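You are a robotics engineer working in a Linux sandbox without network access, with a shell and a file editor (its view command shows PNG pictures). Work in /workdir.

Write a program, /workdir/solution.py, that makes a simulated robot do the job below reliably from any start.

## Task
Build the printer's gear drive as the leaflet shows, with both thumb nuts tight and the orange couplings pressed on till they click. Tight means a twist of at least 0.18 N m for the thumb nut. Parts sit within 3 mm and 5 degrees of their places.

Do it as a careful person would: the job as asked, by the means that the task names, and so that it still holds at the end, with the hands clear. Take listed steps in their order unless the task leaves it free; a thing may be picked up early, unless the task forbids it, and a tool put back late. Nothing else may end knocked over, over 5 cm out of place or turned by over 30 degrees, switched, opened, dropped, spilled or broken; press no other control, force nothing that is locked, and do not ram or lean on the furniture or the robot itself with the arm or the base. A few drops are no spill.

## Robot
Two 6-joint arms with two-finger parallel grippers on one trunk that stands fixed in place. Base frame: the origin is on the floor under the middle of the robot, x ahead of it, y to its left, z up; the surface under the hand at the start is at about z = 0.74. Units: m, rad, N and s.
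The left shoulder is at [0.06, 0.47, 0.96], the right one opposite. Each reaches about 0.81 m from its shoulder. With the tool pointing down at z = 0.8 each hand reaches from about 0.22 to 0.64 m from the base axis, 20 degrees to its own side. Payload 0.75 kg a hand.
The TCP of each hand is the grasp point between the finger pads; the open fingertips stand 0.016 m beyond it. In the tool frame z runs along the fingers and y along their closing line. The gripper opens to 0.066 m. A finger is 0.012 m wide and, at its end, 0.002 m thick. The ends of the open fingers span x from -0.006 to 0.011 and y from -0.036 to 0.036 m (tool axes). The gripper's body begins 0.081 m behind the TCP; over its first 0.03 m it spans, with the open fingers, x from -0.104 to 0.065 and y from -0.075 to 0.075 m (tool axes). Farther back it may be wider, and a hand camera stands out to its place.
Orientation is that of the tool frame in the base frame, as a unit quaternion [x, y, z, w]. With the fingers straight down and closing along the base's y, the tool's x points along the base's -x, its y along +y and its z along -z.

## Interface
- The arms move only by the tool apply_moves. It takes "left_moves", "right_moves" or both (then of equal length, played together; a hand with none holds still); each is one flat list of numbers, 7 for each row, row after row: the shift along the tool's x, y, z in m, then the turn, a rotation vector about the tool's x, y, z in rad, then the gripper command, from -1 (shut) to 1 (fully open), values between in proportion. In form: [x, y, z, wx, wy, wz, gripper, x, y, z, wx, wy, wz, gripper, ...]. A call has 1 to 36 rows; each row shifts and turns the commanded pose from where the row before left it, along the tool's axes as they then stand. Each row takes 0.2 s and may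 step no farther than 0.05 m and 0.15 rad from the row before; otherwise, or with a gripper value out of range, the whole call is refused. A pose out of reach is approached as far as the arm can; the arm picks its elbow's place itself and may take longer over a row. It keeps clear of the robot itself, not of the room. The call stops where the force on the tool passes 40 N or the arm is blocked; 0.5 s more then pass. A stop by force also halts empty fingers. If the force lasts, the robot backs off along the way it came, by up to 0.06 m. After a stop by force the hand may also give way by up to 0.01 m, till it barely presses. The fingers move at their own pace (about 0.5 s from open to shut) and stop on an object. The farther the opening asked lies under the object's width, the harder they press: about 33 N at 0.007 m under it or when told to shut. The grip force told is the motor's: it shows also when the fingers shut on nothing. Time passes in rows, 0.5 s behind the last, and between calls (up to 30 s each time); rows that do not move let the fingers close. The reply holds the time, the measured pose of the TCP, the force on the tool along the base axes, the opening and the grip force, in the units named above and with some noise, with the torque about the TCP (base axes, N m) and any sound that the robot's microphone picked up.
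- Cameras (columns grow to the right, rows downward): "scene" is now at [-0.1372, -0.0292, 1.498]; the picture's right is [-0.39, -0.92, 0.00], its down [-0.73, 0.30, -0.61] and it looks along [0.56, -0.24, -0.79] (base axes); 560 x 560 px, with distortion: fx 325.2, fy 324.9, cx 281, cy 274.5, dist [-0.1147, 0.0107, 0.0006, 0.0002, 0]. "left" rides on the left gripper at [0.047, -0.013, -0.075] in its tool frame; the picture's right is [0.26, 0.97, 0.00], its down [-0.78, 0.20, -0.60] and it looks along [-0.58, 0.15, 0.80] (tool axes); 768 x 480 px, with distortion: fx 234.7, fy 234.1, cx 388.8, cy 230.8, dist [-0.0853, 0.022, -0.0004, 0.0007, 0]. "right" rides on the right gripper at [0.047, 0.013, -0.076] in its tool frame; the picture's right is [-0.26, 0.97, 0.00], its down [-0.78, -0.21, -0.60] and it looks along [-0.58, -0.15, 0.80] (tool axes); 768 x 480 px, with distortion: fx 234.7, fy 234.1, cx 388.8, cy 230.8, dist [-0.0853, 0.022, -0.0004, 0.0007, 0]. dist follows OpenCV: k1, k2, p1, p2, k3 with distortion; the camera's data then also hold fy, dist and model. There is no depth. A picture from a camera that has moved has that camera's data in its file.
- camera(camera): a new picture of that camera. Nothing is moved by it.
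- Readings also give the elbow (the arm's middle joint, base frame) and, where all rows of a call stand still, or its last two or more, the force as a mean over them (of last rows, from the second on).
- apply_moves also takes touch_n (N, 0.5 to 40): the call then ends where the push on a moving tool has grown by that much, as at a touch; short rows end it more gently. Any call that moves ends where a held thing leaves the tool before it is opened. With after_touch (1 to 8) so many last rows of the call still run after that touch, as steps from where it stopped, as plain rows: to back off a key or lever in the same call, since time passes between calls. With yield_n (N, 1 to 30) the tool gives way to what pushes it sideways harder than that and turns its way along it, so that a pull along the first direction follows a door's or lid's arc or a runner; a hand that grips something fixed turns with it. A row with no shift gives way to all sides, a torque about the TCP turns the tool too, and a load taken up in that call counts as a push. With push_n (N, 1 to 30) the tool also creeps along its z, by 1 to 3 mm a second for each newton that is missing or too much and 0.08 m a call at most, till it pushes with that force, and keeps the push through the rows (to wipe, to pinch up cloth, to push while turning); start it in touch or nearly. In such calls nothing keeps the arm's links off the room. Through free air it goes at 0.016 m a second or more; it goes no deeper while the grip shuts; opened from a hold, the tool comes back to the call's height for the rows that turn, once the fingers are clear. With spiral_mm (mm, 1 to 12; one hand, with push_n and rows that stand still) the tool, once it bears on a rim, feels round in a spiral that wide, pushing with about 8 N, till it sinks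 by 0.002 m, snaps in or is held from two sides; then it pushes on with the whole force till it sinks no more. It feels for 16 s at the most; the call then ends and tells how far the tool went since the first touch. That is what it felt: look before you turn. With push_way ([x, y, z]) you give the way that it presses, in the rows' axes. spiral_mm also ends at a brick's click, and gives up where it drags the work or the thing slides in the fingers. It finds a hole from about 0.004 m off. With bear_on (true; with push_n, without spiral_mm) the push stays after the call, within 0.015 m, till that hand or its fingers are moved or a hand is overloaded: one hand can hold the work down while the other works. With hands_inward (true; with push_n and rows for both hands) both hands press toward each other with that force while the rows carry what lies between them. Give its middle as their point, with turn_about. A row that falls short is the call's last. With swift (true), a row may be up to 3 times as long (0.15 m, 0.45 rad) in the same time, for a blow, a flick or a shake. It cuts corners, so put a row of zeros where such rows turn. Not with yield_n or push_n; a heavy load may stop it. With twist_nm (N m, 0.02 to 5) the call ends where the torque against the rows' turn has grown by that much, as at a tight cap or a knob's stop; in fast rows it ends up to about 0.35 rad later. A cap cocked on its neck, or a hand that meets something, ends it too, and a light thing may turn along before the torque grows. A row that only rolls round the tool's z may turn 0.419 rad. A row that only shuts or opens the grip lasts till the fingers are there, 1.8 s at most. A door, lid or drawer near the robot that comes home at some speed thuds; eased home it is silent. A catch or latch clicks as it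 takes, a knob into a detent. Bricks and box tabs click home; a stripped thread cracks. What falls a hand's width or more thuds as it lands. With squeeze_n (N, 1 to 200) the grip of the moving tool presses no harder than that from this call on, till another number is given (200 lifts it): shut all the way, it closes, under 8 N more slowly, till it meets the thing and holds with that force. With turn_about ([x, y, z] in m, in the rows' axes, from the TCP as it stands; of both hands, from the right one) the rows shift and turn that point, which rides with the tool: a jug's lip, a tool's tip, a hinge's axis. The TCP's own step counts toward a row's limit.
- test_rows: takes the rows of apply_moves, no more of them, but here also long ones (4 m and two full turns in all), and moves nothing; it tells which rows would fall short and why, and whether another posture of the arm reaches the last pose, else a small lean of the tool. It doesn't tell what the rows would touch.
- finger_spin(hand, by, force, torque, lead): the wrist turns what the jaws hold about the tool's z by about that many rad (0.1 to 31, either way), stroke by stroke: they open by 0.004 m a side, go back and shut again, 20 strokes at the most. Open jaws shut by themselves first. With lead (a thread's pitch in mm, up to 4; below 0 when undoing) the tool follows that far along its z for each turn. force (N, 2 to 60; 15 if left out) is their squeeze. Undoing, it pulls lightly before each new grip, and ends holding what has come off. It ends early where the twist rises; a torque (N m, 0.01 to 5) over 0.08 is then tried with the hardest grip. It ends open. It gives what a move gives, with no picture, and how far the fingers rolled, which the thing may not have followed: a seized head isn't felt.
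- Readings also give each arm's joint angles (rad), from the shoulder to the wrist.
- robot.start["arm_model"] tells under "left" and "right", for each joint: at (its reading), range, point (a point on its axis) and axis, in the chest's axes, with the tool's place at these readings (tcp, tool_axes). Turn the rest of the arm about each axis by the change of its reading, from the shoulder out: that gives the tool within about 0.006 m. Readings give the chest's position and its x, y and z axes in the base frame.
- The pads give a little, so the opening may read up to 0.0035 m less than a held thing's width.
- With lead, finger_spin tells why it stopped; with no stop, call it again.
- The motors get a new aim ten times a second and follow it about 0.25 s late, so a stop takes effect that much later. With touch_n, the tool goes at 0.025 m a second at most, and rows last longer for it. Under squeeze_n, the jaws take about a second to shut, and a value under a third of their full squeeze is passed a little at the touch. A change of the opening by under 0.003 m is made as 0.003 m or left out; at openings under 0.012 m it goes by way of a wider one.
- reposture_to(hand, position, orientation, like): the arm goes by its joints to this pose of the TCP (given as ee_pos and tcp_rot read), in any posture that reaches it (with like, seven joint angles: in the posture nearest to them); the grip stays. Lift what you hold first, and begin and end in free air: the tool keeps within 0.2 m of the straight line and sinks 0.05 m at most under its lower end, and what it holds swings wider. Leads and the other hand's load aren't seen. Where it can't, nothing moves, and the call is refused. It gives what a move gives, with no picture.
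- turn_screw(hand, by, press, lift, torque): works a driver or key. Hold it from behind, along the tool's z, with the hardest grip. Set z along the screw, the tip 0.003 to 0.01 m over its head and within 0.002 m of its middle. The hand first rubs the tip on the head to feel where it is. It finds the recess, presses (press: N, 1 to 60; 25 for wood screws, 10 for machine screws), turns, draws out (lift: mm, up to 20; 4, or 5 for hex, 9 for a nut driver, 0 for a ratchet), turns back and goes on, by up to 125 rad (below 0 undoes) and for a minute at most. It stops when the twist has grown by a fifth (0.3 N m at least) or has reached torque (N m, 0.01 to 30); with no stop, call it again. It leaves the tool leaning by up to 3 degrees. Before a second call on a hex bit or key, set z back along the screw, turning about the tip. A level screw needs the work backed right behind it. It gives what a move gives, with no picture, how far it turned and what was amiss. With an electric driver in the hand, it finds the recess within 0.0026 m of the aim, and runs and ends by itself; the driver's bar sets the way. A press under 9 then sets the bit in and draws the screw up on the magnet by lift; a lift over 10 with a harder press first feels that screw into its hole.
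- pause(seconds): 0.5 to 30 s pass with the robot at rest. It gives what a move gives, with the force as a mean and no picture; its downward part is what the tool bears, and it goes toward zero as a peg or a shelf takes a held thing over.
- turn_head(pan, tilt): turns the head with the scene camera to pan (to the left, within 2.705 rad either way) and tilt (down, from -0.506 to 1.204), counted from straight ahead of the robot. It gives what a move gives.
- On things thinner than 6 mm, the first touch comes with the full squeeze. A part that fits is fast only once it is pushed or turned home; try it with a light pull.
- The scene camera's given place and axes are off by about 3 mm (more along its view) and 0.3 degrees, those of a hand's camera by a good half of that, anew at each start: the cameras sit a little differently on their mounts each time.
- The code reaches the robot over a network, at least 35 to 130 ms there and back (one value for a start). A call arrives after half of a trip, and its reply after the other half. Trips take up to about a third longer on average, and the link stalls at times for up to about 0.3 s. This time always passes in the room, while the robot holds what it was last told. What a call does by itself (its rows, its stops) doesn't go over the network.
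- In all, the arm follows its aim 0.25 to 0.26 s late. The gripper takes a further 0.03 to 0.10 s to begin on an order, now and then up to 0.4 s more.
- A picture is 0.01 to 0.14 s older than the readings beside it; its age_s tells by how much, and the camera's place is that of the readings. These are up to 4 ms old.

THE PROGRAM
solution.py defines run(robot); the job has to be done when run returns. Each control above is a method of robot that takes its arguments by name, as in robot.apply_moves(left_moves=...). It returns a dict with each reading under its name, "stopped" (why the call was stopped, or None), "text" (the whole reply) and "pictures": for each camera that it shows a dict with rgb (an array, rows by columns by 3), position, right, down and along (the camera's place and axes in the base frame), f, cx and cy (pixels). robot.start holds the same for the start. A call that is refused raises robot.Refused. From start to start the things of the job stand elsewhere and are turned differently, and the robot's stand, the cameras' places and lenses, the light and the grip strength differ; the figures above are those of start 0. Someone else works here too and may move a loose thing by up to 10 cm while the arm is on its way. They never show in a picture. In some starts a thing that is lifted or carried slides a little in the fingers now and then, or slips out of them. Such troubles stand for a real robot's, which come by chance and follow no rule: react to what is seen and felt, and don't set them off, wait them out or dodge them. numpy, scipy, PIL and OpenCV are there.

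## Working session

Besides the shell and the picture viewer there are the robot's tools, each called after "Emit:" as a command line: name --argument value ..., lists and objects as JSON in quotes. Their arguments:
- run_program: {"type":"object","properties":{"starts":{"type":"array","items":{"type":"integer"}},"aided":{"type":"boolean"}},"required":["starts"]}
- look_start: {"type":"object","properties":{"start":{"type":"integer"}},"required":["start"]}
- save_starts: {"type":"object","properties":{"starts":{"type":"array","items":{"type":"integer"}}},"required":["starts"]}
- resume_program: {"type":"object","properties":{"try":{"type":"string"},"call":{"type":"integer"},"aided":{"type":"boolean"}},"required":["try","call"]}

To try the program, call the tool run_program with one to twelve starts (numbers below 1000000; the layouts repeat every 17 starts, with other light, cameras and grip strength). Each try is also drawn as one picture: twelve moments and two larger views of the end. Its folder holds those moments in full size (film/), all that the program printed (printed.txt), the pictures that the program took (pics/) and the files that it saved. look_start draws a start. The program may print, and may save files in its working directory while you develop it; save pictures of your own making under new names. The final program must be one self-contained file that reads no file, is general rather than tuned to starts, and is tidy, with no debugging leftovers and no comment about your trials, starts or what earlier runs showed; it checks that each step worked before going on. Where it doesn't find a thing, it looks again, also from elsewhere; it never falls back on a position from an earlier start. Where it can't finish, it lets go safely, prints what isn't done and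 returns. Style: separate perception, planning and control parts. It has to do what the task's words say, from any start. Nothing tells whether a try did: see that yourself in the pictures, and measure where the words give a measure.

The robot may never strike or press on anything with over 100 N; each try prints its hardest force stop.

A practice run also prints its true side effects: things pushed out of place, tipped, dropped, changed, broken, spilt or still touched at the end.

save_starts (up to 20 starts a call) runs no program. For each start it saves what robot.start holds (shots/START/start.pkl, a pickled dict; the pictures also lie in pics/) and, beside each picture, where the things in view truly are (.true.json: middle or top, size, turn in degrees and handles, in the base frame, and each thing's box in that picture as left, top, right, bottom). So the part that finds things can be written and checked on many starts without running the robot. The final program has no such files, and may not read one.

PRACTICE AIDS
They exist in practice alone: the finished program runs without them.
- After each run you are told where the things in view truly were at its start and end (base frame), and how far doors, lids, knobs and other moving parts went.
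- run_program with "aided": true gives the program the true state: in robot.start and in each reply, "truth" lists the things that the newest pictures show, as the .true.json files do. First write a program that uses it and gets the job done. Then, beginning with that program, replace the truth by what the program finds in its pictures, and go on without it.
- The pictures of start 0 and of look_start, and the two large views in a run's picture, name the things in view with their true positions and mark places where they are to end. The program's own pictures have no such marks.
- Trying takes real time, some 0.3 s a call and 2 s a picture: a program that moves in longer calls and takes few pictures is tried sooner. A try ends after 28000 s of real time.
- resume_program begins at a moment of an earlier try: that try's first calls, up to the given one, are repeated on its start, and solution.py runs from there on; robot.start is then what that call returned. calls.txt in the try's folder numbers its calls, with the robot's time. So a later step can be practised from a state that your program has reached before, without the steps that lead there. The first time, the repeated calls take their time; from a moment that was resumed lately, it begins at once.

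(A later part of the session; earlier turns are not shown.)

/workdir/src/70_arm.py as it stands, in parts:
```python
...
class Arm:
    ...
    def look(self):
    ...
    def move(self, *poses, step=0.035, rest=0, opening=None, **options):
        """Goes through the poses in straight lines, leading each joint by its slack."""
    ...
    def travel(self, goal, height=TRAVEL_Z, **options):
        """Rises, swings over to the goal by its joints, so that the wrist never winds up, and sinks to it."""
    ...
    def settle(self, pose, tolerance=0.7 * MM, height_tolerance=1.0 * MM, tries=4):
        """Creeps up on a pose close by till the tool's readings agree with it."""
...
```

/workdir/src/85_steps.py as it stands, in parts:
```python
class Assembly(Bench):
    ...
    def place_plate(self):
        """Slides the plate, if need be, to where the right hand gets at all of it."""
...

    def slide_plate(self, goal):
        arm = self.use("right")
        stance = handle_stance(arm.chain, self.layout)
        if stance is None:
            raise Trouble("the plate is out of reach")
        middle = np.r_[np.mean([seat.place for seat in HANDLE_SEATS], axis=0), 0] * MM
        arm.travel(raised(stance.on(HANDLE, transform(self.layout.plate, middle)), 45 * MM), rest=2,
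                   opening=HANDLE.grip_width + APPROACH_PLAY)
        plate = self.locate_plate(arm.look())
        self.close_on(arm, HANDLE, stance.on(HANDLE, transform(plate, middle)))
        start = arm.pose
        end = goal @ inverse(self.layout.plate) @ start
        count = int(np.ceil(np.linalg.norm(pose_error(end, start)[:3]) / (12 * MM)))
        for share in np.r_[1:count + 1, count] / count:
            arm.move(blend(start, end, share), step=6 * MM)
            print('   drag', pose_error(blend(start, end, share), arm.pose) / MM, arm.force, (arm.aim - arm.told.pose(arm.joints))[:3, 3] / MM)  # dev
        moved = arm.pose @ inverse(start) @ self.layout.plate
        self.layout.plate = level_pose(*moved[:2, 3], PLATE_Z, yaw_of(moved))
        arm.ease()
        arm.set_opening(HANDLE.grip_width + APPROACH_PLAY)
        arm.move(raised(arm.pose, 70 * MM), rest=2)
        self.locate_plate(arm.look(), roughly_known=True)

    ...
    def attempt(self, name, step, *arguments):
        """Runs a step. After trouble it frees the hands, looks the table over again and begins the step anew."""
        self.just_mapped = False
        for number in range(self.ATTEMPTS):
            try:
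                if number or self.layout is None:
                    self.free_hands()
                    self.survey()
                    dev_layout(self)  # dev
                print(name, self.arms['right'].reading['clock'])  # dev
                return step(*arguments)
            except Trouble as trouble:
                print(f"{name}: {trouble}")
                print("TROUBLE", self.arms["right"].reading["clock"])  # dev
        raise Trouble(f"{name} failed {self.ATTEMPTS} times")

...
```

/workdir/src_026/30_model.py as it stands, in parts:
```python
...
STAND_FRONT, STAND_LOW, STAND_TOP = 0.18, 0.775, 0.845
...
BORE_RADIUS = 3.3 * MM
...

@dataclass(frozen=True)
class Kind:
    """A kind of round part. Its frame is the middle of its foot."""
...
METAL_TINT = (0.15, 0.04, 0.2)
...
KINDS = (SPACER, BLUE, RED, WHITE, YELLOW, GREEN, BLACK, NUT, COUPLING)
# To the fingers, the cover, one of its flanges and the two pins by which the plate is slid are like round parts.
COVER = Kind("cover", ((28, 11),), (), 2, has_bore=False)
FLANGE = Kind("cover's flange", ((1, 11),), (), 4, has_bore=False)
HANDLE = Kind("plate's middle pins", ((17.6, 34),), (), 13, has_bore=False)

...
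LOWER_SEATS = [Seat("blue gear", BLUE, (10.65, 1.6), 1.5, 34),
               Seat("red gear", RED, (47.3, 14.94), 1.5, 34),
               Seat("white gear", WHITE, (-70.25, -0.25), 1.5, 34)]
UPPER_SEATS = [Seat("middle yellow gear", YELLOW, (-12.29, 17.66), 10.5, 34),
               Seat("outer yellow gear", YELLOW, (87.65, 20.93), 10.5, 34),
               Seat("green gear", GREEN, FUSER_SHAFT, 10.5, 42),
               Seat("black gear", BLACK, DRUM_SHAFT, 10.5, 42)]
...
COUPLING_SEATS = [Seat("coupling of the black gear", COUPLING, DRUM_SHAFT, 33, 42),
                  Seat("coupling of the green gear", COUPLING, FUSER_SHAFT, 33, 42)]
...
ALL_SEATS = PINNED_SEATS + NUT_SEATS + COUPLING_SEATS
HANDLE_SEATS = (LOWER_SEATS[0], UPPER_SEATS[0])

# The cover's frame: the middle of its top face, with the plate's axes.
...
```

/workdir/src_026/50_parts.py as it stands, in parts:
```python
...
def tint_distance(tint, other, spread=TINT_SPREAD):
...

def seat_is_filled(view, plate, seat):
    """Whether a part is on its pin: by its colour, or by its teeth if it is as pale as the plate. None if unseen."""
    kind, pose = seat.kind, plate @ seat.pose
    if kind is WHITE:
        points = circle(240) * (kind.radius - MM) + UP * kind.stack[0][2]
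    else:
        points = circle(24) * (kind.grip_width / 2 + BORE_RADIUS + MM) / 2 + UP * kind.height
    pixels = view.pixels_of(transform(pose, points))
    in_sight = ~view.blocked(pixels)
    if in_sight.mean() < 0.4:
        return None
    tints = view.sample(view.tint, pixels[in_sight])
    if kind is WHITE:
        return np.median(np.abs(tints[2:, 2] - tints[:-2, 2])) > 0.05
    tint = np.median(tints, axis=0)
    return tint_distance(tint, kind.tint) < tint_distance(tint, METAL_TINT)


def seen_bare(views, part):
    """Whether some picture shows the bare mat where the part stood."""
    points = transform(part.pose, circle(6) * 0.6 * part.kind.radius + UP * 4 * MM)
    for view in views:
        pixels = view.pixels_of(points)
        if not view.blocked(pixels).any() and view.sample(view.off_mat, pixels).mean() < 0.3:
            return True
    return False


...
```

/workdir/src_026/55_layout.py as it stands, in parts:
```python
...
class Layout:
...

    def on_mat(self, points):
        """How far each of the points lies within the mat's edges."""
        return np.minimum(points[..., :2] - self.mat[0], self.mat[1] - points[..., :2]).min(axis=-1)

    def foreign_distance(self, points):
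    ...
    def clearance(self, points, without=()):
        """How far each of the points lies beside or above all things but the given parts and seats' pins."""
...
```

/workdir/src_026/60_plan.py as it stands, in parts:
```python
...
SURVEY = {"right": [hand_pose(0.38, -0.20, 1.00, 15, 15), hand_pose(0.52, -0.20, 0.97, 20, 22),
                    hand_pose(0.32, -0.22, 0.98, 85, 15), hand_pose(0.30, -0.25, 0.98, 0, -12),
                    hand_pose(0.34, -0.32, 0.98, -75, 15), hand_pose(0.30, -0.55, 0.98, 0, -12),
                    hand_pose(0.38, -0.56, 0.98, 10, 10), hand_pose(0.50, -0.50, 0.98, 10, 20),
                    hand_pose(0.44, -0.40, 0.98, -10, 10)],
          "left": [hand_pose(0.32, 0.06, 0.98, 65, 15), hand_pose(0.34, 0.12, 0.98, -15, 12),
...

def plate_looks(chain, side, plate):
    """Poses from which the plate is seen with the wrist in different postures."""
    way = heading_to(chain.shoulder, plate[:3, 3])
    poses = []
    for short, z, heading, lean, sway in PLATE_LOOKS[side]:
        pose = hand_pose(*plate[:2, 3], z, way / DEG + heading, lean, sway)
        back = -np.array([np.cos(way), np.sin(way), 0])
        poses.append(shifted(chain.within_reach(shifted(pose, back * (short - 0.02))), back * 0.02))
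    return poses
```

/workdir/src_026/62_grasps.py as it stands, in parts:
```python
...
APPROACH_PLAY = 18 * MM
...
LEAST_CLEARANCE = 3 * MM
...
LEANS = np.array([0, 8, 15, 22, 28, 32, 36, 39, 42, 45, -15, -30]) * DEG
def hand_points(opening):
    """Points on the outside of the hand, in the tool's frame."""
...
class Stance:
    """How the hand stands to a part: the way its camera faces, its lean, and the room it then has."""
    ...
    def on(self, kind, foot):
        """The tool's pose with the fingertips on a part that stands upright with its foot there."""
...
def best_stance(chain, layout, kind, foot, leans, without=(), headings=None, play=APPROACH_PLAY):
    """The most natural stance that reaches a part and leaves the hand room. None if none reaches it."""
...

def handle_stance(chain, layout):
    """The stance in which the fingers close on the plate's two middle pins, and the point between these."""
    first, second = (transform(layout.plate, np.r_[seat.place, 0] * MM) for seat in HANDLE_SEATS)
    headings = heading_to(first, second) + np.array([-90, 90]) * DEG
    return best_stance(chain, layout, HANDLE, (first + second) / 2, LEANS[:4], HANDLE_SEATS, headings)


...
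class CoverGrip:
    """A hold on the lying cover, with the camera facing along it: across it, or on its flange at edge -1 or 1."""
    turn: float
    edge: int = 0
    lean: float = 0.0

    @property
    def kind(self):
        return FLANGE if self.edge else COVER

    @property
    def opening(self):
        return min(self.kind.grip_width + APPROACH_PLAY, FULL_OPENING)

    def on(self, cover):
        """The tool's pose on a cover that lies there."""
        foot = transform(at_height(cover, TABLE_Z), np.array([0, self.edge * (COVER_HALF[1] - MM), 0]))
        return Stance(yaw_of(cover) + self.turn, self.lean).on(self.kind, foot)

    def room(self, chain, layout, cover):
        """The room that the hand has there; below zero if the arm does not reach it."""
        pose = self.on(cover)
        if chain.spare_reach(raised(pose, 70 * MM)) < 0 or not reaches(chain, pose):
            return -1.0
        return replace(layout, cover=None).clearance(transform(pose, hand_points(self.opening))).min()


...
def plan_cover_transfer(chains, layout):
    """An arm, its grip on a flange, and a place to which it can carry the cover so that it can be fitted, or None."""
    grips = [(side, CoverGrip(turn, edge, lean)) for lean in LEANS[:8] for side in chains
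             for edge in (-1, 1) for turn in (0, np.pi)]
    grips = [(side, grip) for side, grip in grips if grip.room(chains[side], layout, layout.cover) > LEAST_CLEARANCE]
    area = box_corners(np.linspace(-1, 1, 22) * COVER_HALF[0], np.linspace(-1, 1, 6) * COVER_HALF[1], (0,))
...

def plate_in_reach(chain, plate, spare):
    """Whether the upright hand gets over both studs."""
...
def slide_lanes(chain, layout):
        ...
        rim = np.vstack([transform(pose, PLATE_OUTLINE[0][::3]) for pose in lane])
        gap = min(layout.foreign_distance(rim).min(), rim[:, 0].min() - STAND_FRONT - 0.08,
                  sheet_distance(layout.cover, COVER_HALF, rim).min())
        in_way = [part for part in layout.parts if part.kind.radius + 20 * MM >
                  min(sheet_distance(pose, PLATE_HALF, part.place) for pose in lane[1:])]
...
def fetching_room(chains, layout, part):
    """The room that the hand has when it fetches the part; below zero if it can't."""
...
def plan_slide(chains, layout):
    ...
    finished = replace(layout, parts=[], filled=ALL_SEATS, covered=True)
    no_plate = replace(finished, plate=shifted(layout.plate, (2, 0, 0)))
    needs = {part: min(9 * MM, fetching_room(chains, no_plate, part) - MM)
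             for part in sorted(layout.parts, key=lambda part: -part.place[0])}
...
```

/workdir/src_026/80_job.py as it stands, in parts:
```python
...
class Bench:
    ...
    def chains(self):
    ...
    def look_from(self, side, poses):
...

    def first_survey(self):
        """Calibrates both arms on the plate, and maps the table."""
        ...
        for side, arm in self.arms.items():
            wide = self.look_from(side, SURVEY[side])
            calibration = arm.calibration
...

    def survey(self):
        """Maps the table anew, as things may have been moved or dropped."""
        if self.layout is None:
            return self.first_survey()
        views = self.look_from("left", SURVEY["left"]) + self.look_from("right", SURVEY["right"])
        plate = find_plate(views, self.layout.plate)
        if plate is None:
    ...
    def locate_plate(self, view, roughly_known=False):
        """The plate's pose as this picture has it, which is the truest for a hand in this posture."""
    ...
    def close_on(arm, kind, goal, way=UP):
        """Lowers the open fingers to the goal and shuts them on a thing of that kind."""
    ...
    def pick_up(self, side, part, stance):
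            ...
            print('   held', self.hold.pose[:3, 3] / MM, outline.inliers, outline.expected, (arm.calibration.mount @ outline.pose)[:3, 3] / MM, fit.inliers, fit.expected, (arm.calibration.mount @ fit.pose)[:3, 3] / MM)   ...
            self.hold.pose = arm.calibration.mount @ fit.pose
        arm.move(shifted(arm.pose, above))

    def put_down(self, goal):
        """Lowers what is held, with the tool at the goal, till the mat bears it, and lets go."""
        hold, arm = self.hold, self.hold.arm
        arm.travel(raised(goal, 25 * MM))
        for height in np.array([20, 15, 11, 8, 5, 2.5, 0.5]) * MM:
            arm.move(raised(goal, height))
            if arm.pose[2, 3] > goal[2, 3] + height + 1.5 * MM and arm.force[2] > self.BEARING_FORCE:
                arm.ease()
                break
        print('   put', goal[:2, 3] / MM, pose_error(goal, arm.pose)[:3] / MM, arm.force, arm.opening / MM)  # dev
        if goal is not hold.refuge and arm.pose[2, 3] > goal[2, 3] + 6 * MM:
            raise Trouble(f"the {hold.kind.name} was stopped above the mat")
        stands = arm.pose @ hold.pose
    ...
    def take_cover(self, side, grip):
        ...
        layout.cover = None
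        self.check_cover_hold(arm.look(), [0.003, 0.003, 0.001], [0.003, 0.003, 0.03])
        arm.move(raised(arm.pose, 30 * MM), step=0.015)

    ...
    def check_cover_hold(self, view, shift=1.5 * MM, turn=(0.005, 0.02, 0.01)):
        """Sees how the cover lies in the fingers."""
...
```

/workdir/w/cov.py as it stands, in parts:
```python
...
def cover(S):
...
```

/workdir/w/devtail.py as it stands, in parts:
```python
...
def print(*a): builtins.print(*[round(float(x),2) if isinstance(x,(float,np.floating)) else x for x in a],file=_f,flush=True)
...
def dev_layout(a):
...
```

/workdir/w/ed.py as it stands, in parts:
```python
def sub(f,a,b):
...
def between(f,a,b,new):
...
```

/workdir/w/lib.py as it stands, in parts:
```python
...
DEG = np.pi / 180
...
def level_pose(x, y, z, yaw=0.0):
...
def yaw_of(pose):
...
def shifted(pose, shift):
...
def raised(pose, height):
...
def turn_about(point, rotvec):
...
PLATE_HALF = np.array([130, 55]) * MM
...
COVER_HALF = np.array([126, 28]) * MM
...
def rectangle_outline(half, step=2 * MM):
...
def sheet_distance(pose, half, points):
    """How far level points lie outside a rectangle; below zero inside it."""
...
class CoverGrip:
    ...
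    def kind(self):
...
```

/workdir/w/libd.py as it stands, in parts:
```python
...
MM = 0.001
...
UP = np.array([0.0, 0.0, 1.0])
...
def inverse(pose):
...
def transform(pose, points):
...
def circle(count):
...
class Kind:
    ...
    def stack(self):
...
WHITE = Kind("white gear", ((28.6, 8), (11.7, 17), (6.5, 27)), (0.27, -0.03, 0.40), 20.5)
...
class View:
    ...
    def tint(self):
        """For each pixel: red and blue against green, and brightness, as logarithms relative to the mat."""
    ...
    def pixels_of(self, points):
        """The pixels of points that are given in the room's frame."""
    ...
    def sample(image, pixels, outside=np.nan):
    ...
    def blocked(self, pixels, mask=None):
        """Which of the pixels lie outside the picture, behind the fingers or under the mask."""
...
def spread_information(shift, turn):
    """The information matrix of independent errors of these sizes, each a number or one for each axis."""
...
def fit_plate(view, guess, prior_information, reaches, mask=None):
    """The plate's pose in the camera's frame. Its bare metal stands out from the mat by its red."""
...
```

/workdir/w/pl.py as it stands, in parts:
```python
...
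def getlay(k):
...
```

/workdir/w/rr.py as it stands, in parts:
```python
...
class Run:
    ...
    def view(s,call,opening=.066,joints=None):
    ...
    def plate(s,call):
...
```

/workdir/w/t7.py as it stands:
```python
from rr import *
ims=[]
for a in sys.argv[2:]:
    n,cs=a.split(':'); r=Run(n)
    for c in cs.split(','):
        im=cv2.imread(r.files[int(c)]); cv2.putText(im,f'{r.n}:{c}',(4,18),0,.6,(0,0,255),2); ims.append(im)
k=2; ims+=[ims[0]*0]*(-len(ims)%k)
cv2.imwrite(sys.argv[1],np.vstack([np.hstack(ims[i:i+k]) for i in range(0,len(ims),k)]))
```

```bash
cd /workdir; f() { sed -n $2p runs/027_start$1/out.txt | grep -v "^   # [0-9]*$" | cut -c1-150; echo -----; }; f 401 52,64; sed -n 210,295p runs/027_start401/out.txt | cut -c1-120 | awk '/^   #/{printf "%s", $0; next} {print}' | grep -v "  lo "; f 402 218,241; f 402 512,523
```

```text
   at [-1.32  0.3  -0.72 -1.74  4.44 -1.65] [-6.6 -3.   2.2]
   shut 33.8
   drag [ 1.11 -6.97 -0.09 -7.72  0.61 11.98] [26.5 15.1 -5.2] [ 2.6  -7.98  8.89]
   drag [ 3.61 -7.47 -0.04 -4.81  3.88 -8.53] [23.9 14.9 -4.7] [  5.99 -16.3    8.63]
   drag [  3.05  -7.77  -0.05  -6.94  -4.19 -24.06] [21.  15.9 -5.3] [  8.3  -24.04   8.42]
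   drag [  2.29  -3.09  -0.49  -0.92  -4.31 -15.87] [20.3 13.7 -7. ] [  9.55 -27.05   7.8 ]
   drag [-0.32 -1.36 -0.24  1.48  2.79 -1.63] [18.2 12.3 -5.9] [  8.35 -28.25   7.45]
   drag [-0.38  2.12 -0.07 -1.08  4.53 11.4 ] [17.7 13.6 -4.3] [  6.89 -25.01   7.24]
   drag [-1.51  0.7  -0.2  -1.04  0.93  5.34] [19.2 12.1 -5.1] [  4.87 -24.08   6.92]
   drag [ -0.27   2.57  -0.37   4.22   1.62 -22.58] [18.8 10.8 -5.4] [  4.21 -22.03   6.43]
   drag [-0.26  0.33 -0.68  0.09 -0.8  -6.54] [18.5  8.3 -6.4] [  3.29 -20.65   5.65]
bringing the plate within reach: the right arm stopped in row 1 (right hand): the held thing left the tool; the commanded pose is now the measured one
TROUBLE 145.2
-----
   bare 293 252 0
   put [460.78 -79.23] [ 0.55  0.16 -0.27] [-7.9 -6.8  4. ] 11.3
 pick right white gear [459.52 -80.36] 44.18 0.0 45.6 364.0
   # 317   locate 1 54 87 24 24 0.98 0.29 [0.45 1.21] [-0.06  0.06] [-0.22  0.06  0.04]
   at [ 0.12  0.37 -0.24  0.05 -4.22  1.81] [2.5 2.5 4.3]
   shut 11.3
   # 322   held [ 2.41 -0.39 34.86] 36 67 [ 2.61  0.07 34.73] 18 19 [ 1.81 -0.48 34.72]
   # 326   hold 18 19 [-0.03 -0.01 -0.  ] 11.3
   plate 165 170 [ 0.41 -0.04 -0.15 -1.06  3.68  0.87]
   engage [-0.49  0.61 -8.21] [5.  1.  5.4]
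   down -14.0 [ -0.36   0.62 -13.03] [-7.6 -4.2  2.7]
   down -20.0 [ -0.21   0.72 -19.47] [6.5 2.4 4.6]
   down -26.0 [ -0.15   0.56 -25.19] [6.5 2.4 5.5]
   down -32.0 [ -0.28   0.53 -32.07] [4.3 0.8 5.9]
   # 344   plate 185 187 [-0.12 -0.12 -0.08 -1.08  2.76 -0.08]
white gear: the white gear is not on its pin
TROUBLE 391.1
   # 350   # 352   # 354   # 356   # 358   # 361   # 363   # 365   # 367   # 369   # 371   # 373   # 375   # 377   # 379   # 381   plate 307 309 [ -1.82   0.85  -0.16   6.3   -0.92 -20.27]
   plate 260 262 [ 0.25  0.51 -0.27 -1.13 -0.85 -1.42]
   search white gear [ 688. -364.] 0.48
layout [ 501.92 -327.22] -118.24 cover (array([ 376., -220.]), np.float64(96.0)) 9 parts, least weight 0.0 mat [ 0.24 -0
white gear 443.8
   # 383   plate 184 186 [ 0.05 -0.26 -0.26 -2.44  1.74  1.21]
   # 385   plate 183 186 [-0.17 -0.12 -0.3  -1.01  2.59  0.2 ]
white gear: the white gear is not on its pin
TROUBLE 450.3
   # 391   # 393   # 395   # 397   # 399   # 402   # 404   # 406   # 408   # 410   # 412   # 414   # 416   # 418   # 420   # 422   plate 306 308 [ -1.76   0.88  -0.39   6.07   0.6  -20.17]
   plate 258 263 [ 0.21  0.31 -0.35 -2.5  -1.34 -0.87]
   search white gear [ 688. -364.] 0.48
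layout [ 501.76 -327.16] -118.21 cover (array([ 376., -220.]), np.float64(96.0)) 9 parts, least weight 0.0 mat [ 0.24 -0
white gear 502.3
   # 424   plate 186 186 [-0.02 -0.19 -0.34 -1.93  2.75  0.62]
   # 426   plate 184 187 [ 0.12  0.12 -0.3  -0.16  2.02 -0.21]
MARK 426
middle yellow gear 508.8
 pick right yellow gear [ 596.28 -585.7 ] -52.15 0.0 17.3 508.8
   # 428
   held [ 3.87 -1.18 26.59] 19 44 [ 3.87  0.17 26.59] 18 19 [ 3.81 -0.31 26.59]
   hold 7 19 [-0.18  0.07  0.  ] 11.2
   plate 153 155 [ 0.48 -0.   -0.15 -4.6   2.59 -0.72]
      lo [ 0.53 -0.94  4.36] 0.0 [-4.8 -2.8  2.7]
      lo [-0.01  0.41  2.55] 0.69 [3.6 2.7 3.9]
      lo [-0.44  0.55  1.74] 2.38 [2.2 1.9 5.2]
      lo [-0.73  0.32  0.14] 3.28 [-2.2 -1.3  4.6]
      lo [-0.62  0.42 -1.25] 4.39 [1.4 1.3 5.3]
      lo [-0.59  0.41 -4.35] 3.79 [3.8 3.2 5.1]
      lo [-0.49  0.41 -5.83] 4.81 [5.1 3.3 5.7]
      lo [-0.69  0.4  -8.18] 4.63 [-3.4 -2.3  4.8]
   engage [-0.69  0.4  -8.18] [-3.4 -2.3  4.8]
   down -13.0 [ -0.77   0.11 -11.83] [5.7 3.8 4.4]
   down -18.0 [ -0.61   0.49 -17.7 ] [9.2 4.7 5.7]
   down -23.0 [ -0.86   0.38 -19.54] [ 9.9  7.2 13.3]
   mesh 0.12 [ -0.94   0.38 -19.53] [-7.  -3.3  8.1] -0.06
   mesh -0.12 [ -0.73   1.04 -19.33] [ 6.3  4.8 12.9] 0.08
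   mesh 0.25 [ -0.59   0.38 -19.58] [ 7.8  5.1 12.7] -0.16
   mesh -0.25 [ -0.53   0.36 -19.49] [-2.   0.1  9.7] -0.01
   mesh 0.12 [ -0.6    0.47 -19.47] [ 4.3  5.4 15. ] -0.08
   mesh -0.12 [ -0.43   0.35 -19.42] [ 7.2  5.6 15.1] -0.06
middle yellow gear: the middle yellow gear does not go down its pin
TROUBLE 381.7
-----
MARK 714
right thumb nut 849.5
 pick left thumb nut [474.74  47.18] -45.44 8.0 74.92 416.6
   locate 1 42 63 24 24 0.85 0.75 [-0.95 -0.66] [-0.53  0.34] [ 0.01 -0.25 -0.24]
   at [-0.62 -0.19 -0.44 -1.68  0.66 -3.97] [-11.5  11.7   2.9]
   shut 24.5
   bare 112 112 0
   put [392.25 -31.91] [-1.58  2.12 -6.56] [-13.7  18.6   3.1] 24.5
right thumb nut: the thumb nut was stopped above the mat
TROUBLE 853.5
-----
```

```bash
cd /workdir; sed -n 312,385p runs/027_start409/out.txt | cut -c1-150 | awk '/^   #/{printf "%s", $0; next} {print}'; grep "slid\|layout" runs/027_start409/out.txt
```

```text
      lo [-0.31 -0.57 -1.54] 2.52 [ 0.1 -0.1  4.3]
      lo [-0.69 -0.26 -3.09] 3.47 [2.2 0.3 3.8]
      lo [-0.62 -0.41 -6.58] 2.48 [-0.9  0.6  4.1]
      lo [-0.67 -0.56 -7.69] 2.79 [-0.5  0.9  3.8]
   engage [-0.67 -0.56 -7.69] [-0.5  0.9  3.8]
   down -13.75 [ -0.59  -0.17 -12.85] [0.5 3.  4.3]
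   down -19.5 [ -0.69  -0.25 -18.91] [0.9 2.  4.4]
   down -25.25 [ -0.44  -0.27 -25.26] [3.5 2.7 4.6]
   down -31.0 [ -0.84  -0.18 -31.29] [-10.8  -2.4   3.6]
   # 450   plate 204 206 [ 0.5   0.12 -0.43  1.15  2.81  0.89]
MARK 450
cover 513.6
 take cover right [ 396. -228.] CoverGrip(turn=3.141592653589793, edge=0, lean=0.0) 513.6
   # 452   cover 19 145 [  0.74   1.73  -0.     0.    -0.   -19.61]
cover: the cover is not where it should be
TROUBLE 517.4
   # 458   # 460   # 462   # 464   # 466   # 469   # 471   # 473   # 475   # 477   # 479   # 481   # 483   # 485   # 487   # 489   plate 292 299 [ 0.39  1.41 -0.26  1.05  2.82 -8.7 ]
   plate 226 236 [-0.4   0.23  0.2  -2.96  1.04 -1.6 ]
layout [ 517.59 -324.42] -105.59 cover (array([ 404., -288.]), np.float64(-81.0)) 4 parts, least weight 0.47 mat [ 0.24 -0.83  0.7   0.37]
cover 573.1
 take cover right [ 404. -288.] CoverGrip(turn=3.141592653589793, edge=0, lean=0.0) 573.1
   # 491   cover 147 149 [ 0.72 -3.66  0.   -0.    0.02 -9.36]
   # 493   cover 133 141 [-0.32  0.21  0.    0.    0.02  0.3 ]
   at [-0.38 -0.16 -0.11  4.14  0.97  1.93] [-2.7 -1.2 -4.4]
   shut 55.4
   # 500   cover 135 141 [-0.88  1.65  0.76 -0.45  1.75  3.75]
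   # 503   cover 29 141 [  2.     0.86  -0.57  -0.08   2.97 -16.78]
cover: the cover is not where it should be
TROUBLE 593.2
   put [ 401.68 -284.29] [-1.32 -0.33 -2.6 ] [6.2 4.5 1.1] 55.4
   # 521   # 523   # 525   # 527   # 529   # 532   # 534   # 536   # 538   # 540   # 542   # 544   # 546   # 548   # 550   # 552   plate 262 272 [-1.84  0.86 -0.14 -1.29 -0.59 -4.54]
   plate 234 236 [-0.36  0.23 -0.32 -2.48 -2.65 -0.44]
layout [ 556.97 -341.75] -87.28 cover (array([ 408., -292.]), np.float64(-81.0)) 4 parts, least weight 0.46 mat [ 0.24 -0.83  0.7   0.37]
cover 661.0
 take cover right [ 408. -292.] CoverGrip(turn=3.141592653589793, edge=0, lean=0.0) 661.0
   # 554layout [ 529.88 -226.44] -97.16 cover (array([ 396., -228.]), np.float64(-84.0)) 13 parts, least weight 0.44 mat [ 0.24 -0.83  0.7   0.37]
 slide [ -10. -100.] ['yellow gear']
 slid [  1.71  -2.41   0.     0.     0.   148.53]
layout [ 517.59 -324.42] -105.59 cover (array([ 404., -288.]), np.float64(-81.0)) 4 parts, least weight 0.47 mat [ 0.24 -0.83  0.7   0.37]
layout [ 556.97 -341.75] -87.28 cover (array([ 408., -292.]), np.float64(-81.0)) 4 parts, least weight 0.46 mat [ 0.24 -0.83  0.7   0.37]
```

```bash
cd /workdir/w; python3 t7.py a.png 027_start409:491,503 027_start401:344,426
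```

```text
(no output)
```

View /workdir/w/a.png

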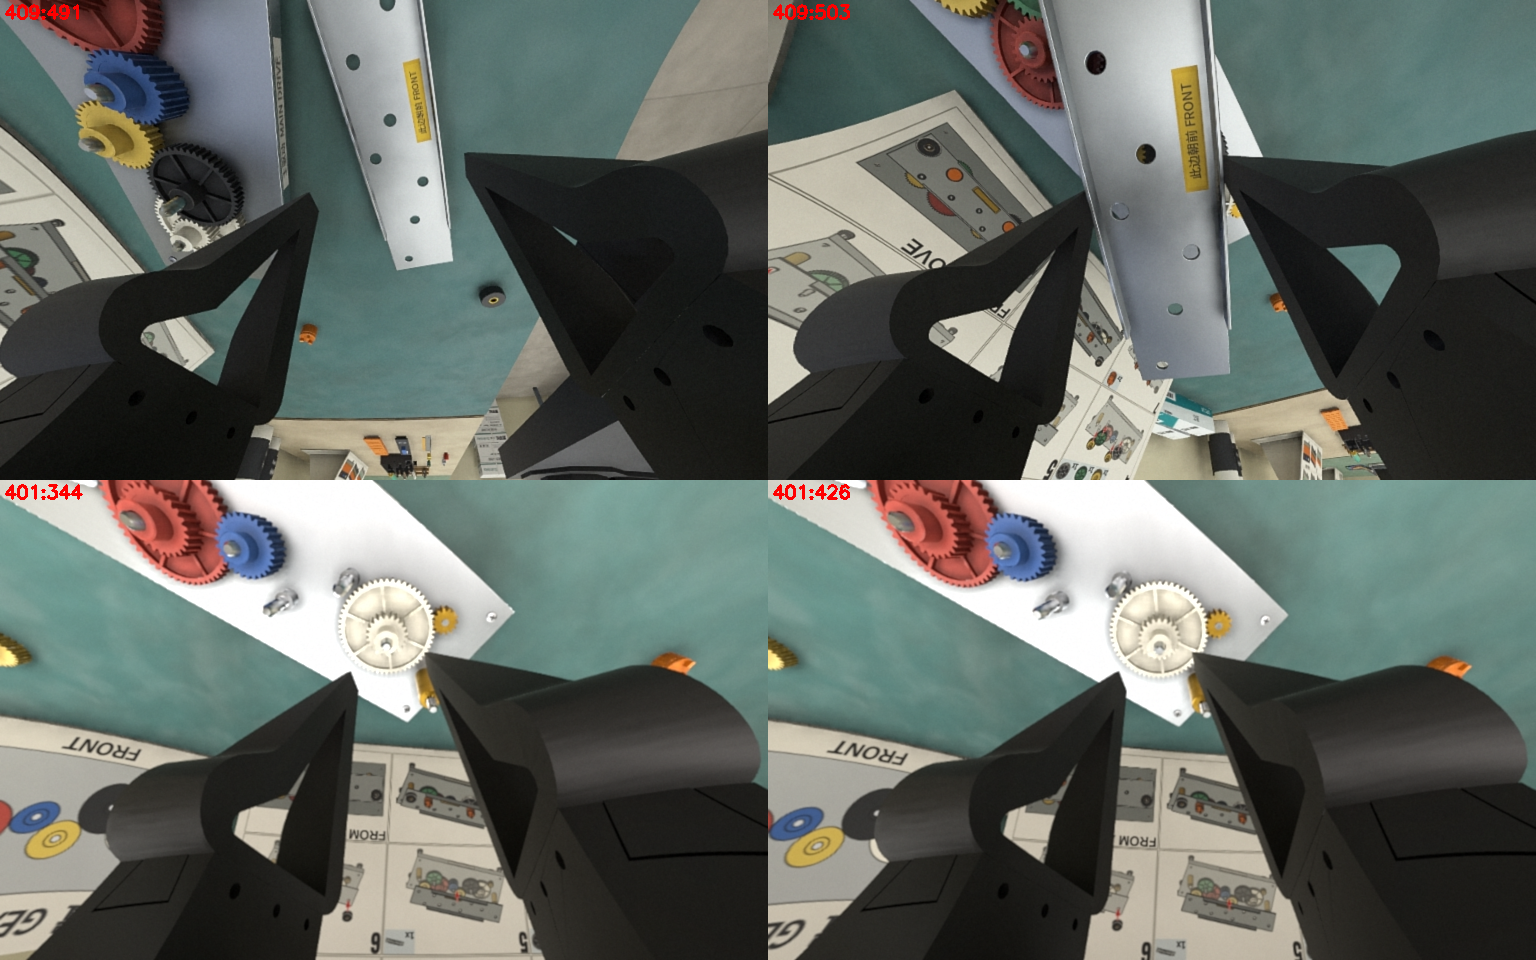

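```bash
cd /workdir/w; cat > t9.py <<'E'
from rr import *
import libd; libd.print=lambda *a:None
seat=SN['white gear']; rows=[]
def feats(v,plate):
    pose=plate@seat.pose; out=[]
    def ring(r,n=240):
        px=v.pixels_of(transform(pose,circle(n)*r+UP*WHITE.stack[0][2])); s=~v.blocked(px); return v.sample(v.tint[...,2],px[s]),s.mean()
    t,m=ring(WHITE.radius-MM)
    if m<.4: return None
    out.append(np.median(np.abs(t[2:]-t[:-2])))
    rr=WHITE.radius+np.arange(-5,1.1,1)*MM
    P=circle(120)[:,None]*rr[None,:,None]+UP*WHITE.stack[0][2]; px=v.pixels_of(transform(pose,P)); s=~v.blocked(px).any(1); T=v.sample(v.tint[...,2],px[s])
    out.append(np.median(np.ptp(T,axis=1))); out.append(np.percentile(np.ptp(T,axis=1),25))
    return out
for d in sorted(glob.glob('/workdir/runs/02[2367]_*')):
    r=Run(os.path.basename(d)); step=None
    for i,l in enumerate(r.lines):
        if l.startswith('MARK') and step in('blue gear','red gear','white gear',"spacer at the pinion's end") and r.lines[i-1].startswith('   plate'):
            c=int(l.split()[1]); v=r.view(c,.031); plate=r.marks[c]['layout']['plate']
            f=fit_plate(v,inverse(v.pose)@plate,spread_information([.004,.004,.002],[.008,.008,.02]),(6,3,2,2)); F=feats(v,v.pose@f.pose)
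            if F: rows.append((step=='white gear',r.n,c,*F))
        m=re.match(r"^([a-z' ]+) \d+\.?\d*$",l)
        if m: step=m.group(1)
A=np.array(rows,float); np.set_printoptions(precision=3)
for k in range(3,A.shape[1]): print('pos',np.sort(A[A[:,0]==1,k])[:6],'neg',np.sort(A[A[:,0]==0,k])[-6:])
print((A[:,0]==1).sum(),(A[:,0]==0).sum())
E
python3 t9.py
```

```text
pos [0.054] neg []
pos [0.387] neg []
pos [0.323] neg []
1 0
```

```bash
cd /workdir/w; sed -i 's/^        if m: step=m.group(1)/        if m and not l.startswith(" "): step=m.group(1)/' t9.py; python3 t9.py
```

```text
pos [0.053 0.054 0.054 0.064 0.068 0.074] neg [0.012 0.013 0.013 0.013 0.014 0.016]
pos [0.348 0.356 0.358 0.366 0.367 0.368] neg [0.053 0.055 0.064 0.069 0.072 0.077]
pos [0.274 0.292 0.293 0.301 0.304 0.312] neg [0.023 0.024 0.024 0.024 0.025 0.026]
40 98
```

```bash
cd /workdir/w; python3 - <<'E'
from pl import *
P=[]
for k in range(17):
    ch,L=getlay(k); x0=round((L.mat[0,0]-.045)/.05)*.05+.045; y0=round((L.mat[0,1]+.6+.03)/.05)*.05-.03; o=np.array([x0,y0])
    T={t['name']:t for t in TR[k]}; g=lambda n:(np.round((np.array(T[n]['centre'][:2])-o)*1e3).astype(int).tolist(),round(T[n]['yaw'])) if n in T else None
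    print(k,o,g('drive plate'),g('gear cover'),g('leaflet'),g('gear chart'))
    P+=[(p.kind.name,*(p.place-o),k) for p in L.parts]
    q=L.parts; gaps=[np.linalg.norm(a.place-b.place)-a.kind.radius-b.kind.radius for a in q for b in q if a is not b]
    print('     gaps',round(min(gaps)*1e3),'plate',round(min(sheet_distance(L.plate,PLATE_HALF,a.place)-a.kind.radius for a in q)*1e3),'cover',round(min(sheet_distance(L.cover,COVER_HALF,a.place)-a.kind.radius for a in q)*1e3),'pc',round(sheet_distance(L.plate,PLATE_HALF,transform(L.cover,rectangle_outline(COVER_HALF)[0])).min()*1e3))
im=np.full((500,1100,3),255,np.uint8); col={'brass spacer':(0,140,180),'blue gear':(255,0,0),'red gear':(0,0,255),'white gear':(150,150,150),'yellow gear':(0,220,220),'green gear':(0,160,0),'black gear':(0,0,0),'thumb nut':(200,0,200),'orange coupling':(0,128,255)}
for v in range(-5,6): cv2.line(im,(550-v*100,0),(550-v*100,500),(220,220,220),1); cv2.line(im,(0,abs(v)*100),(1100,abs(v)*100),(220,220,220),1)
for n,x,y,k in P: cv2.circle(im,(int(550-y*1e3),int(500-x*1e3)),5,col[n],-1)
cv2.imwrite('a.png',im)
E
```

```text
0 [ 0.2  -0.23] ([269, -55], -78) ([130, -34], -87) ([540, 17], -91) None
     gaps 19 plate 24 cover 40 pc 36
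1 [ 0.24 -0.23] ([288, 6], -98) ([154, 3], -83) None None
     gaps 36 plate 30 cover 29 pc 22
2 [ 0.24 -0.18] ([259, 10], 76) ([122, 9], -95) ([512, 3], -89) None
     gaps 30 plate 43 cover 42 pc 30
3 [ 0.24 -0.13] ([278, -25], 99) ([66, 40], -95) None None
     gaps 41 plate 22 cover 31 pc 106
4 [ 0.24 -0.18] ([255, -25], -94) ([103, 7], -78) None None
     gaps 30 plate 34 cover 96 pc 40
5 [ 0.24 -0.18] ([301, 31], 85) ([174, 70], -94) None None
     gaps 34 plate 34 cover 28 pc 40
6 [ 0.2  -0.13] ([320, -155], 96) ([82, 10], -94) None None
     gaps 34 plate 24 cover 39 pc 148
7 [ 0.24 -0.08] ([282, -81], 92) ([73, 58], -76) None None
     gaps 31 plate 24 cover 77 pc 93
8 [ 0.24 -0.18] ([249, -43], -100) ([83, 32], -93) None None
     gaps 32 plate 39 cover 57 pc 83
9 [ 0.15 -0.08] ([269, -21], -87) ([98, -66], -83) None None
     gaps 44 plate 25 cover 34 pc 87
10 [ 0.24 -0.18] ([312, -42], -101) ([131, -42], 96) None None
     gaps 29 plate 30 cover 45 pc 61
11 [ 0.24 -0.18] ([255, 0], -90) ([80, 68], -77) ([542, 21], -94) None
     gaps 30 plate 23 cover 55 pc 68
12 [ 0.24 -0.18] ([251, 74], -92) ([95, 61], -82) ([525, 27], -86) None
     gaps 35 plate 28 cover 61 pc 52
13 [ 0.2  -0.23] ([304, -41], 90) ([62, 33], -85) ([532, 30], -88) None
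     gaps 29 plate 50 cover 28 pc 157
14 [ 0.24 -0.18] ([257, -29], -95) ([119, -29], 83) None None
     gaps 39 plate 31 cover 84 pc 52
15 [ 0.24 -0.13] ([255, 0], -90) ([96, -5], -80) None None
     gaps 51 plate 20 cover 54 pc 60
16 [ 0.24 -0.18] ([277, -49], -61) ([83, 8], -80) None None
     gaps 25 plate 20 cover 52 pc 61
```

View /workdir/w/a.png

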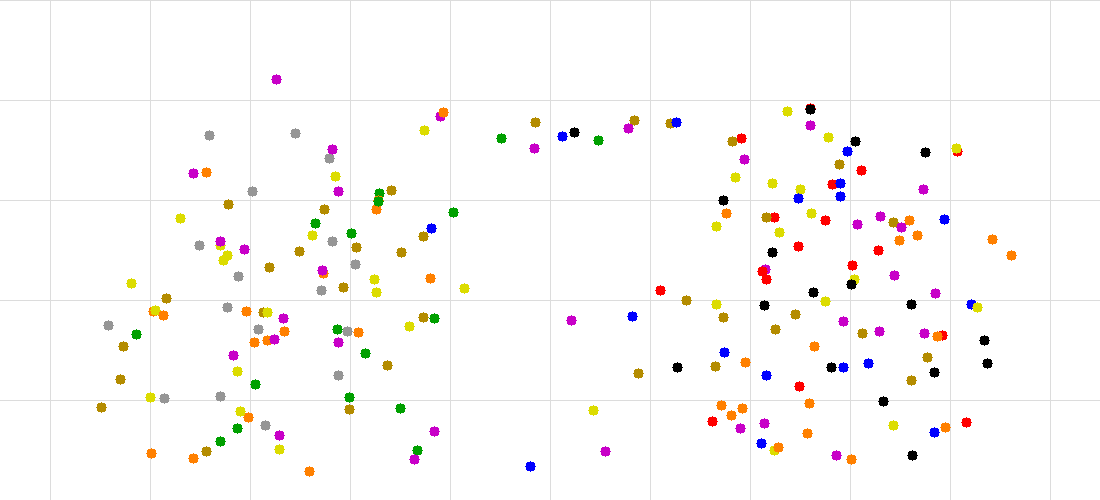

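```bash
cd /workdir; cp -r src src_027; cd w; python3 - <<'E'
from ed import *
between('50_parts.py','def seat_is_filled','def seen_bare','''def seat_is_filled(view, plate, seat):
    """Whether a part is on its pin: by its colour, or by its rim if it is as pale as the plate. None if unseen."""
    kind, pose = seat.kind, plate @ seat.pose
    if kind is WHITE:
        radii, z = kind.radius + np.arange(-5, 2) * MM, kind.stack[0][2]
    else:
        radii, z = np.array([(kind.grip_width / 2 + BORE_RADIUS + MM) / 2]), kind.height
    pixels = view.pixels_of(transform(pose, circle(60)[:, None] * radii[:, None] + UP * z))
    in_sight = ~view.blocked(pixels).any(axis=1)
    if in_sight.mean() < 0.4:
        return None
    tints = view.sample(view.tint, pixels[in_sight])
    if kind is WHITE:
        return np.median(np.ptp(tints[..., 2], axis=1)) > 0.18
    tint = np.median(tints, axis=(0, 1))
    return tint_distance(tint, kind.tint) < tint_distance(tint, METAL_TINT)


''')
# the handle
sub('30_model.py','''# To the fingers, the cover, one of its flanges and the two pins by which the plate is slid are like round parts.''','''# To the fingers, the cover, one of its flanges and the end of the shaft by which the plate is slid are like round parts.''')
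sub('30_model.py','''HANDLE = Kind("plate's middle pins", ((17.6, 34),), (), 13, has_bore=False)''','''HANDLE = Kind("drum shaft", ((3, 10),), (), 3, has_bore=False)''')
sub('30_model.py','''HANDLE_SEATS = (LOWER_SEATS[0], UPPER_SEATS[0])
''','''# The drum shaft stands near the plate's centre of weight, so the plate follows it with little turning.
HANDLE_SEAT = UPPER_SEATS[3]
''')
between('62_grasps.py','def handle_stance','@dataclass\nclass CoverGrip','''def handle_foot(layout):
    """Where the handle begins, in the plate's frame: above all that is on its shaft, or lower if the shaft is bare."""
    top = HANDLE_SEAT.pin_top * MM - (0 if HANDLE_SEAT in layout.filled else 12 * MM)
    return np.r_[np.array(HANDLE_SEAT.place) * MM, top - HANDLE.height]


def handle_stance(chain, layout):
    return best_stance(chain, layout, HANDLE, transform(layout.plate, handle_foot(layout)), LEANS[:5], [HANDLE_SEAT])


''')
sub('62_grasps.py','''    lean: float = 0.0

    @property
    def kind(self):''','''    lean: float = 0.0
    sway: float = 0.0  # about the cover's length

    @property
    def kind(self):''')
sub('62_grasps.py','''        return Stance(yaw_of(cover) + self.turn, self.lean).on(self.kind, foot)
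''','''        pose = Stance(yaw_of(cover) + self.turn, self.lean).on(self.kind, foot)
        swayed = turn_about(foot + UP * self.kind.tip_height * MM, cover[:3, 0] * self.sway) @ pose
        return raised(swayed, abs(self.sway) * self.opening / 3)
''')
sub('62_grasps.py','''    grips = [(side, CoverGrip(turn, edge, lean)) for lean in LEANS[:8] for side in chains
             for edge in (-1, 1) for turn in (0, np.pi)]
''','''    tilts = sorted(((lean, sway) for lean in LEANS[:8] for sway in np.array([0, -13, 13]) * DEG),
                   key=lambda tilt: tilt[0] + 2 * abs(tilt[1]))
    grips = [(side, CoverGrip(turn, edge, *tilt)) for tilt in tilts for side in chains
             for edge in (-1, 1) for turn in (0, np.pi)]
''')
sub('62_grasps.py','''def plate_in_reach(''','''def way_into_the_open(layout, rim, hand):
    """The level shift that takes a held thing's rim out from under the plate and the stand, past all else."""
    def in_the_open(shift):
        return min(sheet_distance(layout.plate, PLATE_HALF, rim + shift).min(),
                   (rim + shift)[:, 0].min() - STAND_FRONT) > 6 * MM

    def cost(shift):
        gap = min(min(layout.without_plate().clearance(rim + step).min(), layout.clearance(hand + step).min())
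                  for step in (shift / 2, shift))
        return np.linalg.norm(shift) + 10 * max(LEAST_CLEARANCE - gap, 0)

    if in_the_open(np.zeros(3)):
        return np.zeros(3)
    shifts = np.vstack([circle(16) * length for length in np.arange(6, 160, 6) * MM])
    return min([shift for shift in shifts if in_the_open(shift)][:60], key=cost, default=np.zeros(3))


def plate_in_reach(''')
sub('62_grasps.py','''        gap = min(layout.foreign_distance(rim).min(), rim[:, 0].min() - STAND_FRONT - 0.08,
                  sheet_distance(layout.cover, COVER_HALF, rim).min())
''','''        gap = min(layout.foreign_distance(rim).min(), rim[:, 0].min() - STAND_FRONT - 0.08)
        if layout.cover is not None:
            gap = min(gap, sheet_distance(layout.cover, COVER_HALF, rim).min())
''')
sub('62_grasps.py','''    no_plate = replace(finished, plate=shifted(layout.plate, (2, 0, 0)))
    needs = {part: min(9 * MM, fetching_room(chains, no_plate, part) - MM)''','''    needs = {part: min(9 * MM, fetching_room(chains, finished.without_plate(), part) - MM)''')
sub('55_layout.py','''    def on_mat(self''','''    def without_plate(self):
        return replace(self, plate=shifted(self.plate, (2, 0, 0)))

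    def on_mat(self''')
sub('80_job.py','''            self.hold.pose = arm.calibration.mount @ fit.pose
        arm.move(shifted(arm.pose, above))
''','''            self.hold.pose = arm.calibration.mount @ fit.pose
        self.draw_out(circle(16) * kind.radius)
        arm.move(shifted(arm.pose, above))

    def draw_out(self, rim):
        """Where the held thing lies partly under the plate or the stand, draws it out low over the mat."""
        hold, arm = self.hold, self.hold.arm
        shift = way_into_the_open(self.layout, transform(arm.pose @ hold.pose, rim),
                                  transform(arm.pose, hand_points(arm.opening)))
        if shift.any():
            print('   draw out', shift / MM)  # dev
            hold.refuge = shifted(hold.refuge, shift)
            arm.move(raised(arm.pose, 5 * MM), raised(hold.refuge, 5 * MM), step=0.01)
            arm.settle(raised(hold.refuge, 5 * MM), 2 * MM, 3 * MM)
''')
sub('80_job.py','''        self.check_cover_hold(arm.look(), [0.003, 0.003, 0.001], [0.003, 0.003, 0.03])
''','''        if grip.kind is COVER:
            self.check_cover_hold(arm.look(), [0.003, 0.003, 0.001], [0.003, 0.003, 0.03])
        self.draw_out(rectangle_outline(COVER_HALF, 4 * MM)[0])
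''')
sub('80_job.py','''    def survey(self):
        """Maps the table anew, as things may have been moved or dropped."""
        if self.layout is None:
            return self.first_survey()
        views = self.look_from("left", SURVEY["left"]) + self.look_from("right", SURVEY["right"])
''','''    def survey(self, variant):
        """Maps the table anew, as things may have been moved or dropped."""
        if self.layout is None:
            return self.first_survey(variant)
        views = [view for side in ("left", "right") for view in self.look_from(side, survey_looks(side, variant))]
''')
sub('80_job.py','def first_survey(self):','def first_survey(self, variant):')
sub('80_job.py','wide = self.look_from(side, SURVEY[side])','wide = self.look_from(side, survey_looks(side, variant))')
sub('60_plan.py','''def plate_looks(''','''def survey_looks(side, variant):
    """Poses from which the whole mat is seen. Each variant looks from a little aside of the others."""
    way = (0, 1, -1)[variant % 3]
    return [shifted(pose, (0, 0.03 * way, 0)) @ level_pose(0, 0, 0, 0.4 * way) for pose in SURVEY[side]]


def plate_looks(''')
between('85_steps.py','''        middle = np.r_[np.mean''','''        start = arm.pose''','''        foot = handle_foot(self.layout)
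        arm.travel(raised(stance.on(HANDLE, transform(self.layout.plate, foot)), 45 * MM), rest=2,
                   opening=HANDLE.grip_width + APPROACH_PLAY)
        self.close_on(arm, HANDLE, stance.on(HANDLE, transform(self.locate_plate(arm.look()), foot)))
''')
sub('85_steps.py','''                    self.survey()
                    dev_layout(self)  # dev
''','''                    self.survey(max(number - 1, 0))
                    dev_layout(self)  # dev
                    self.regain_plate()
''')
sub('85_steps.py','''    def slide_plate(self''','''    def regain_plate(self):
        """Slides the plate back if it has been pushed out of reach, as long as its handle is free."""
        if (self.layout.filled and COUPLING_SEATS[0] not in self.layout.filled
                and not plate_in_reach(self.chains["right"], self.layout.plate, 0)):
            self.place_plate()

    def slide_plate(self''')
E
cd ..; python3 w/build.py last=1; cd w; python3 pc.py | grep -n '!!\|^9\|^13'
```

```text
10:9 [ 0.24 -0.14] r0/149/3s r0/88/2s r0/126/2s r0/204/2s r0/112/2s r0/136/2s r0/149/1s r0/134/1s r0/240/1s r0/209/1s r0/237/1s r0/79/0s
14:13 [ 0.25 -0.2 ] r0/18/1s . r22/40/2s !![ 0.17 -0.16] r0/65/1s r0/73/1s . . !![ 0.17 -0.22] r0/60/1s r15/47/1s r0/54/1s
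```

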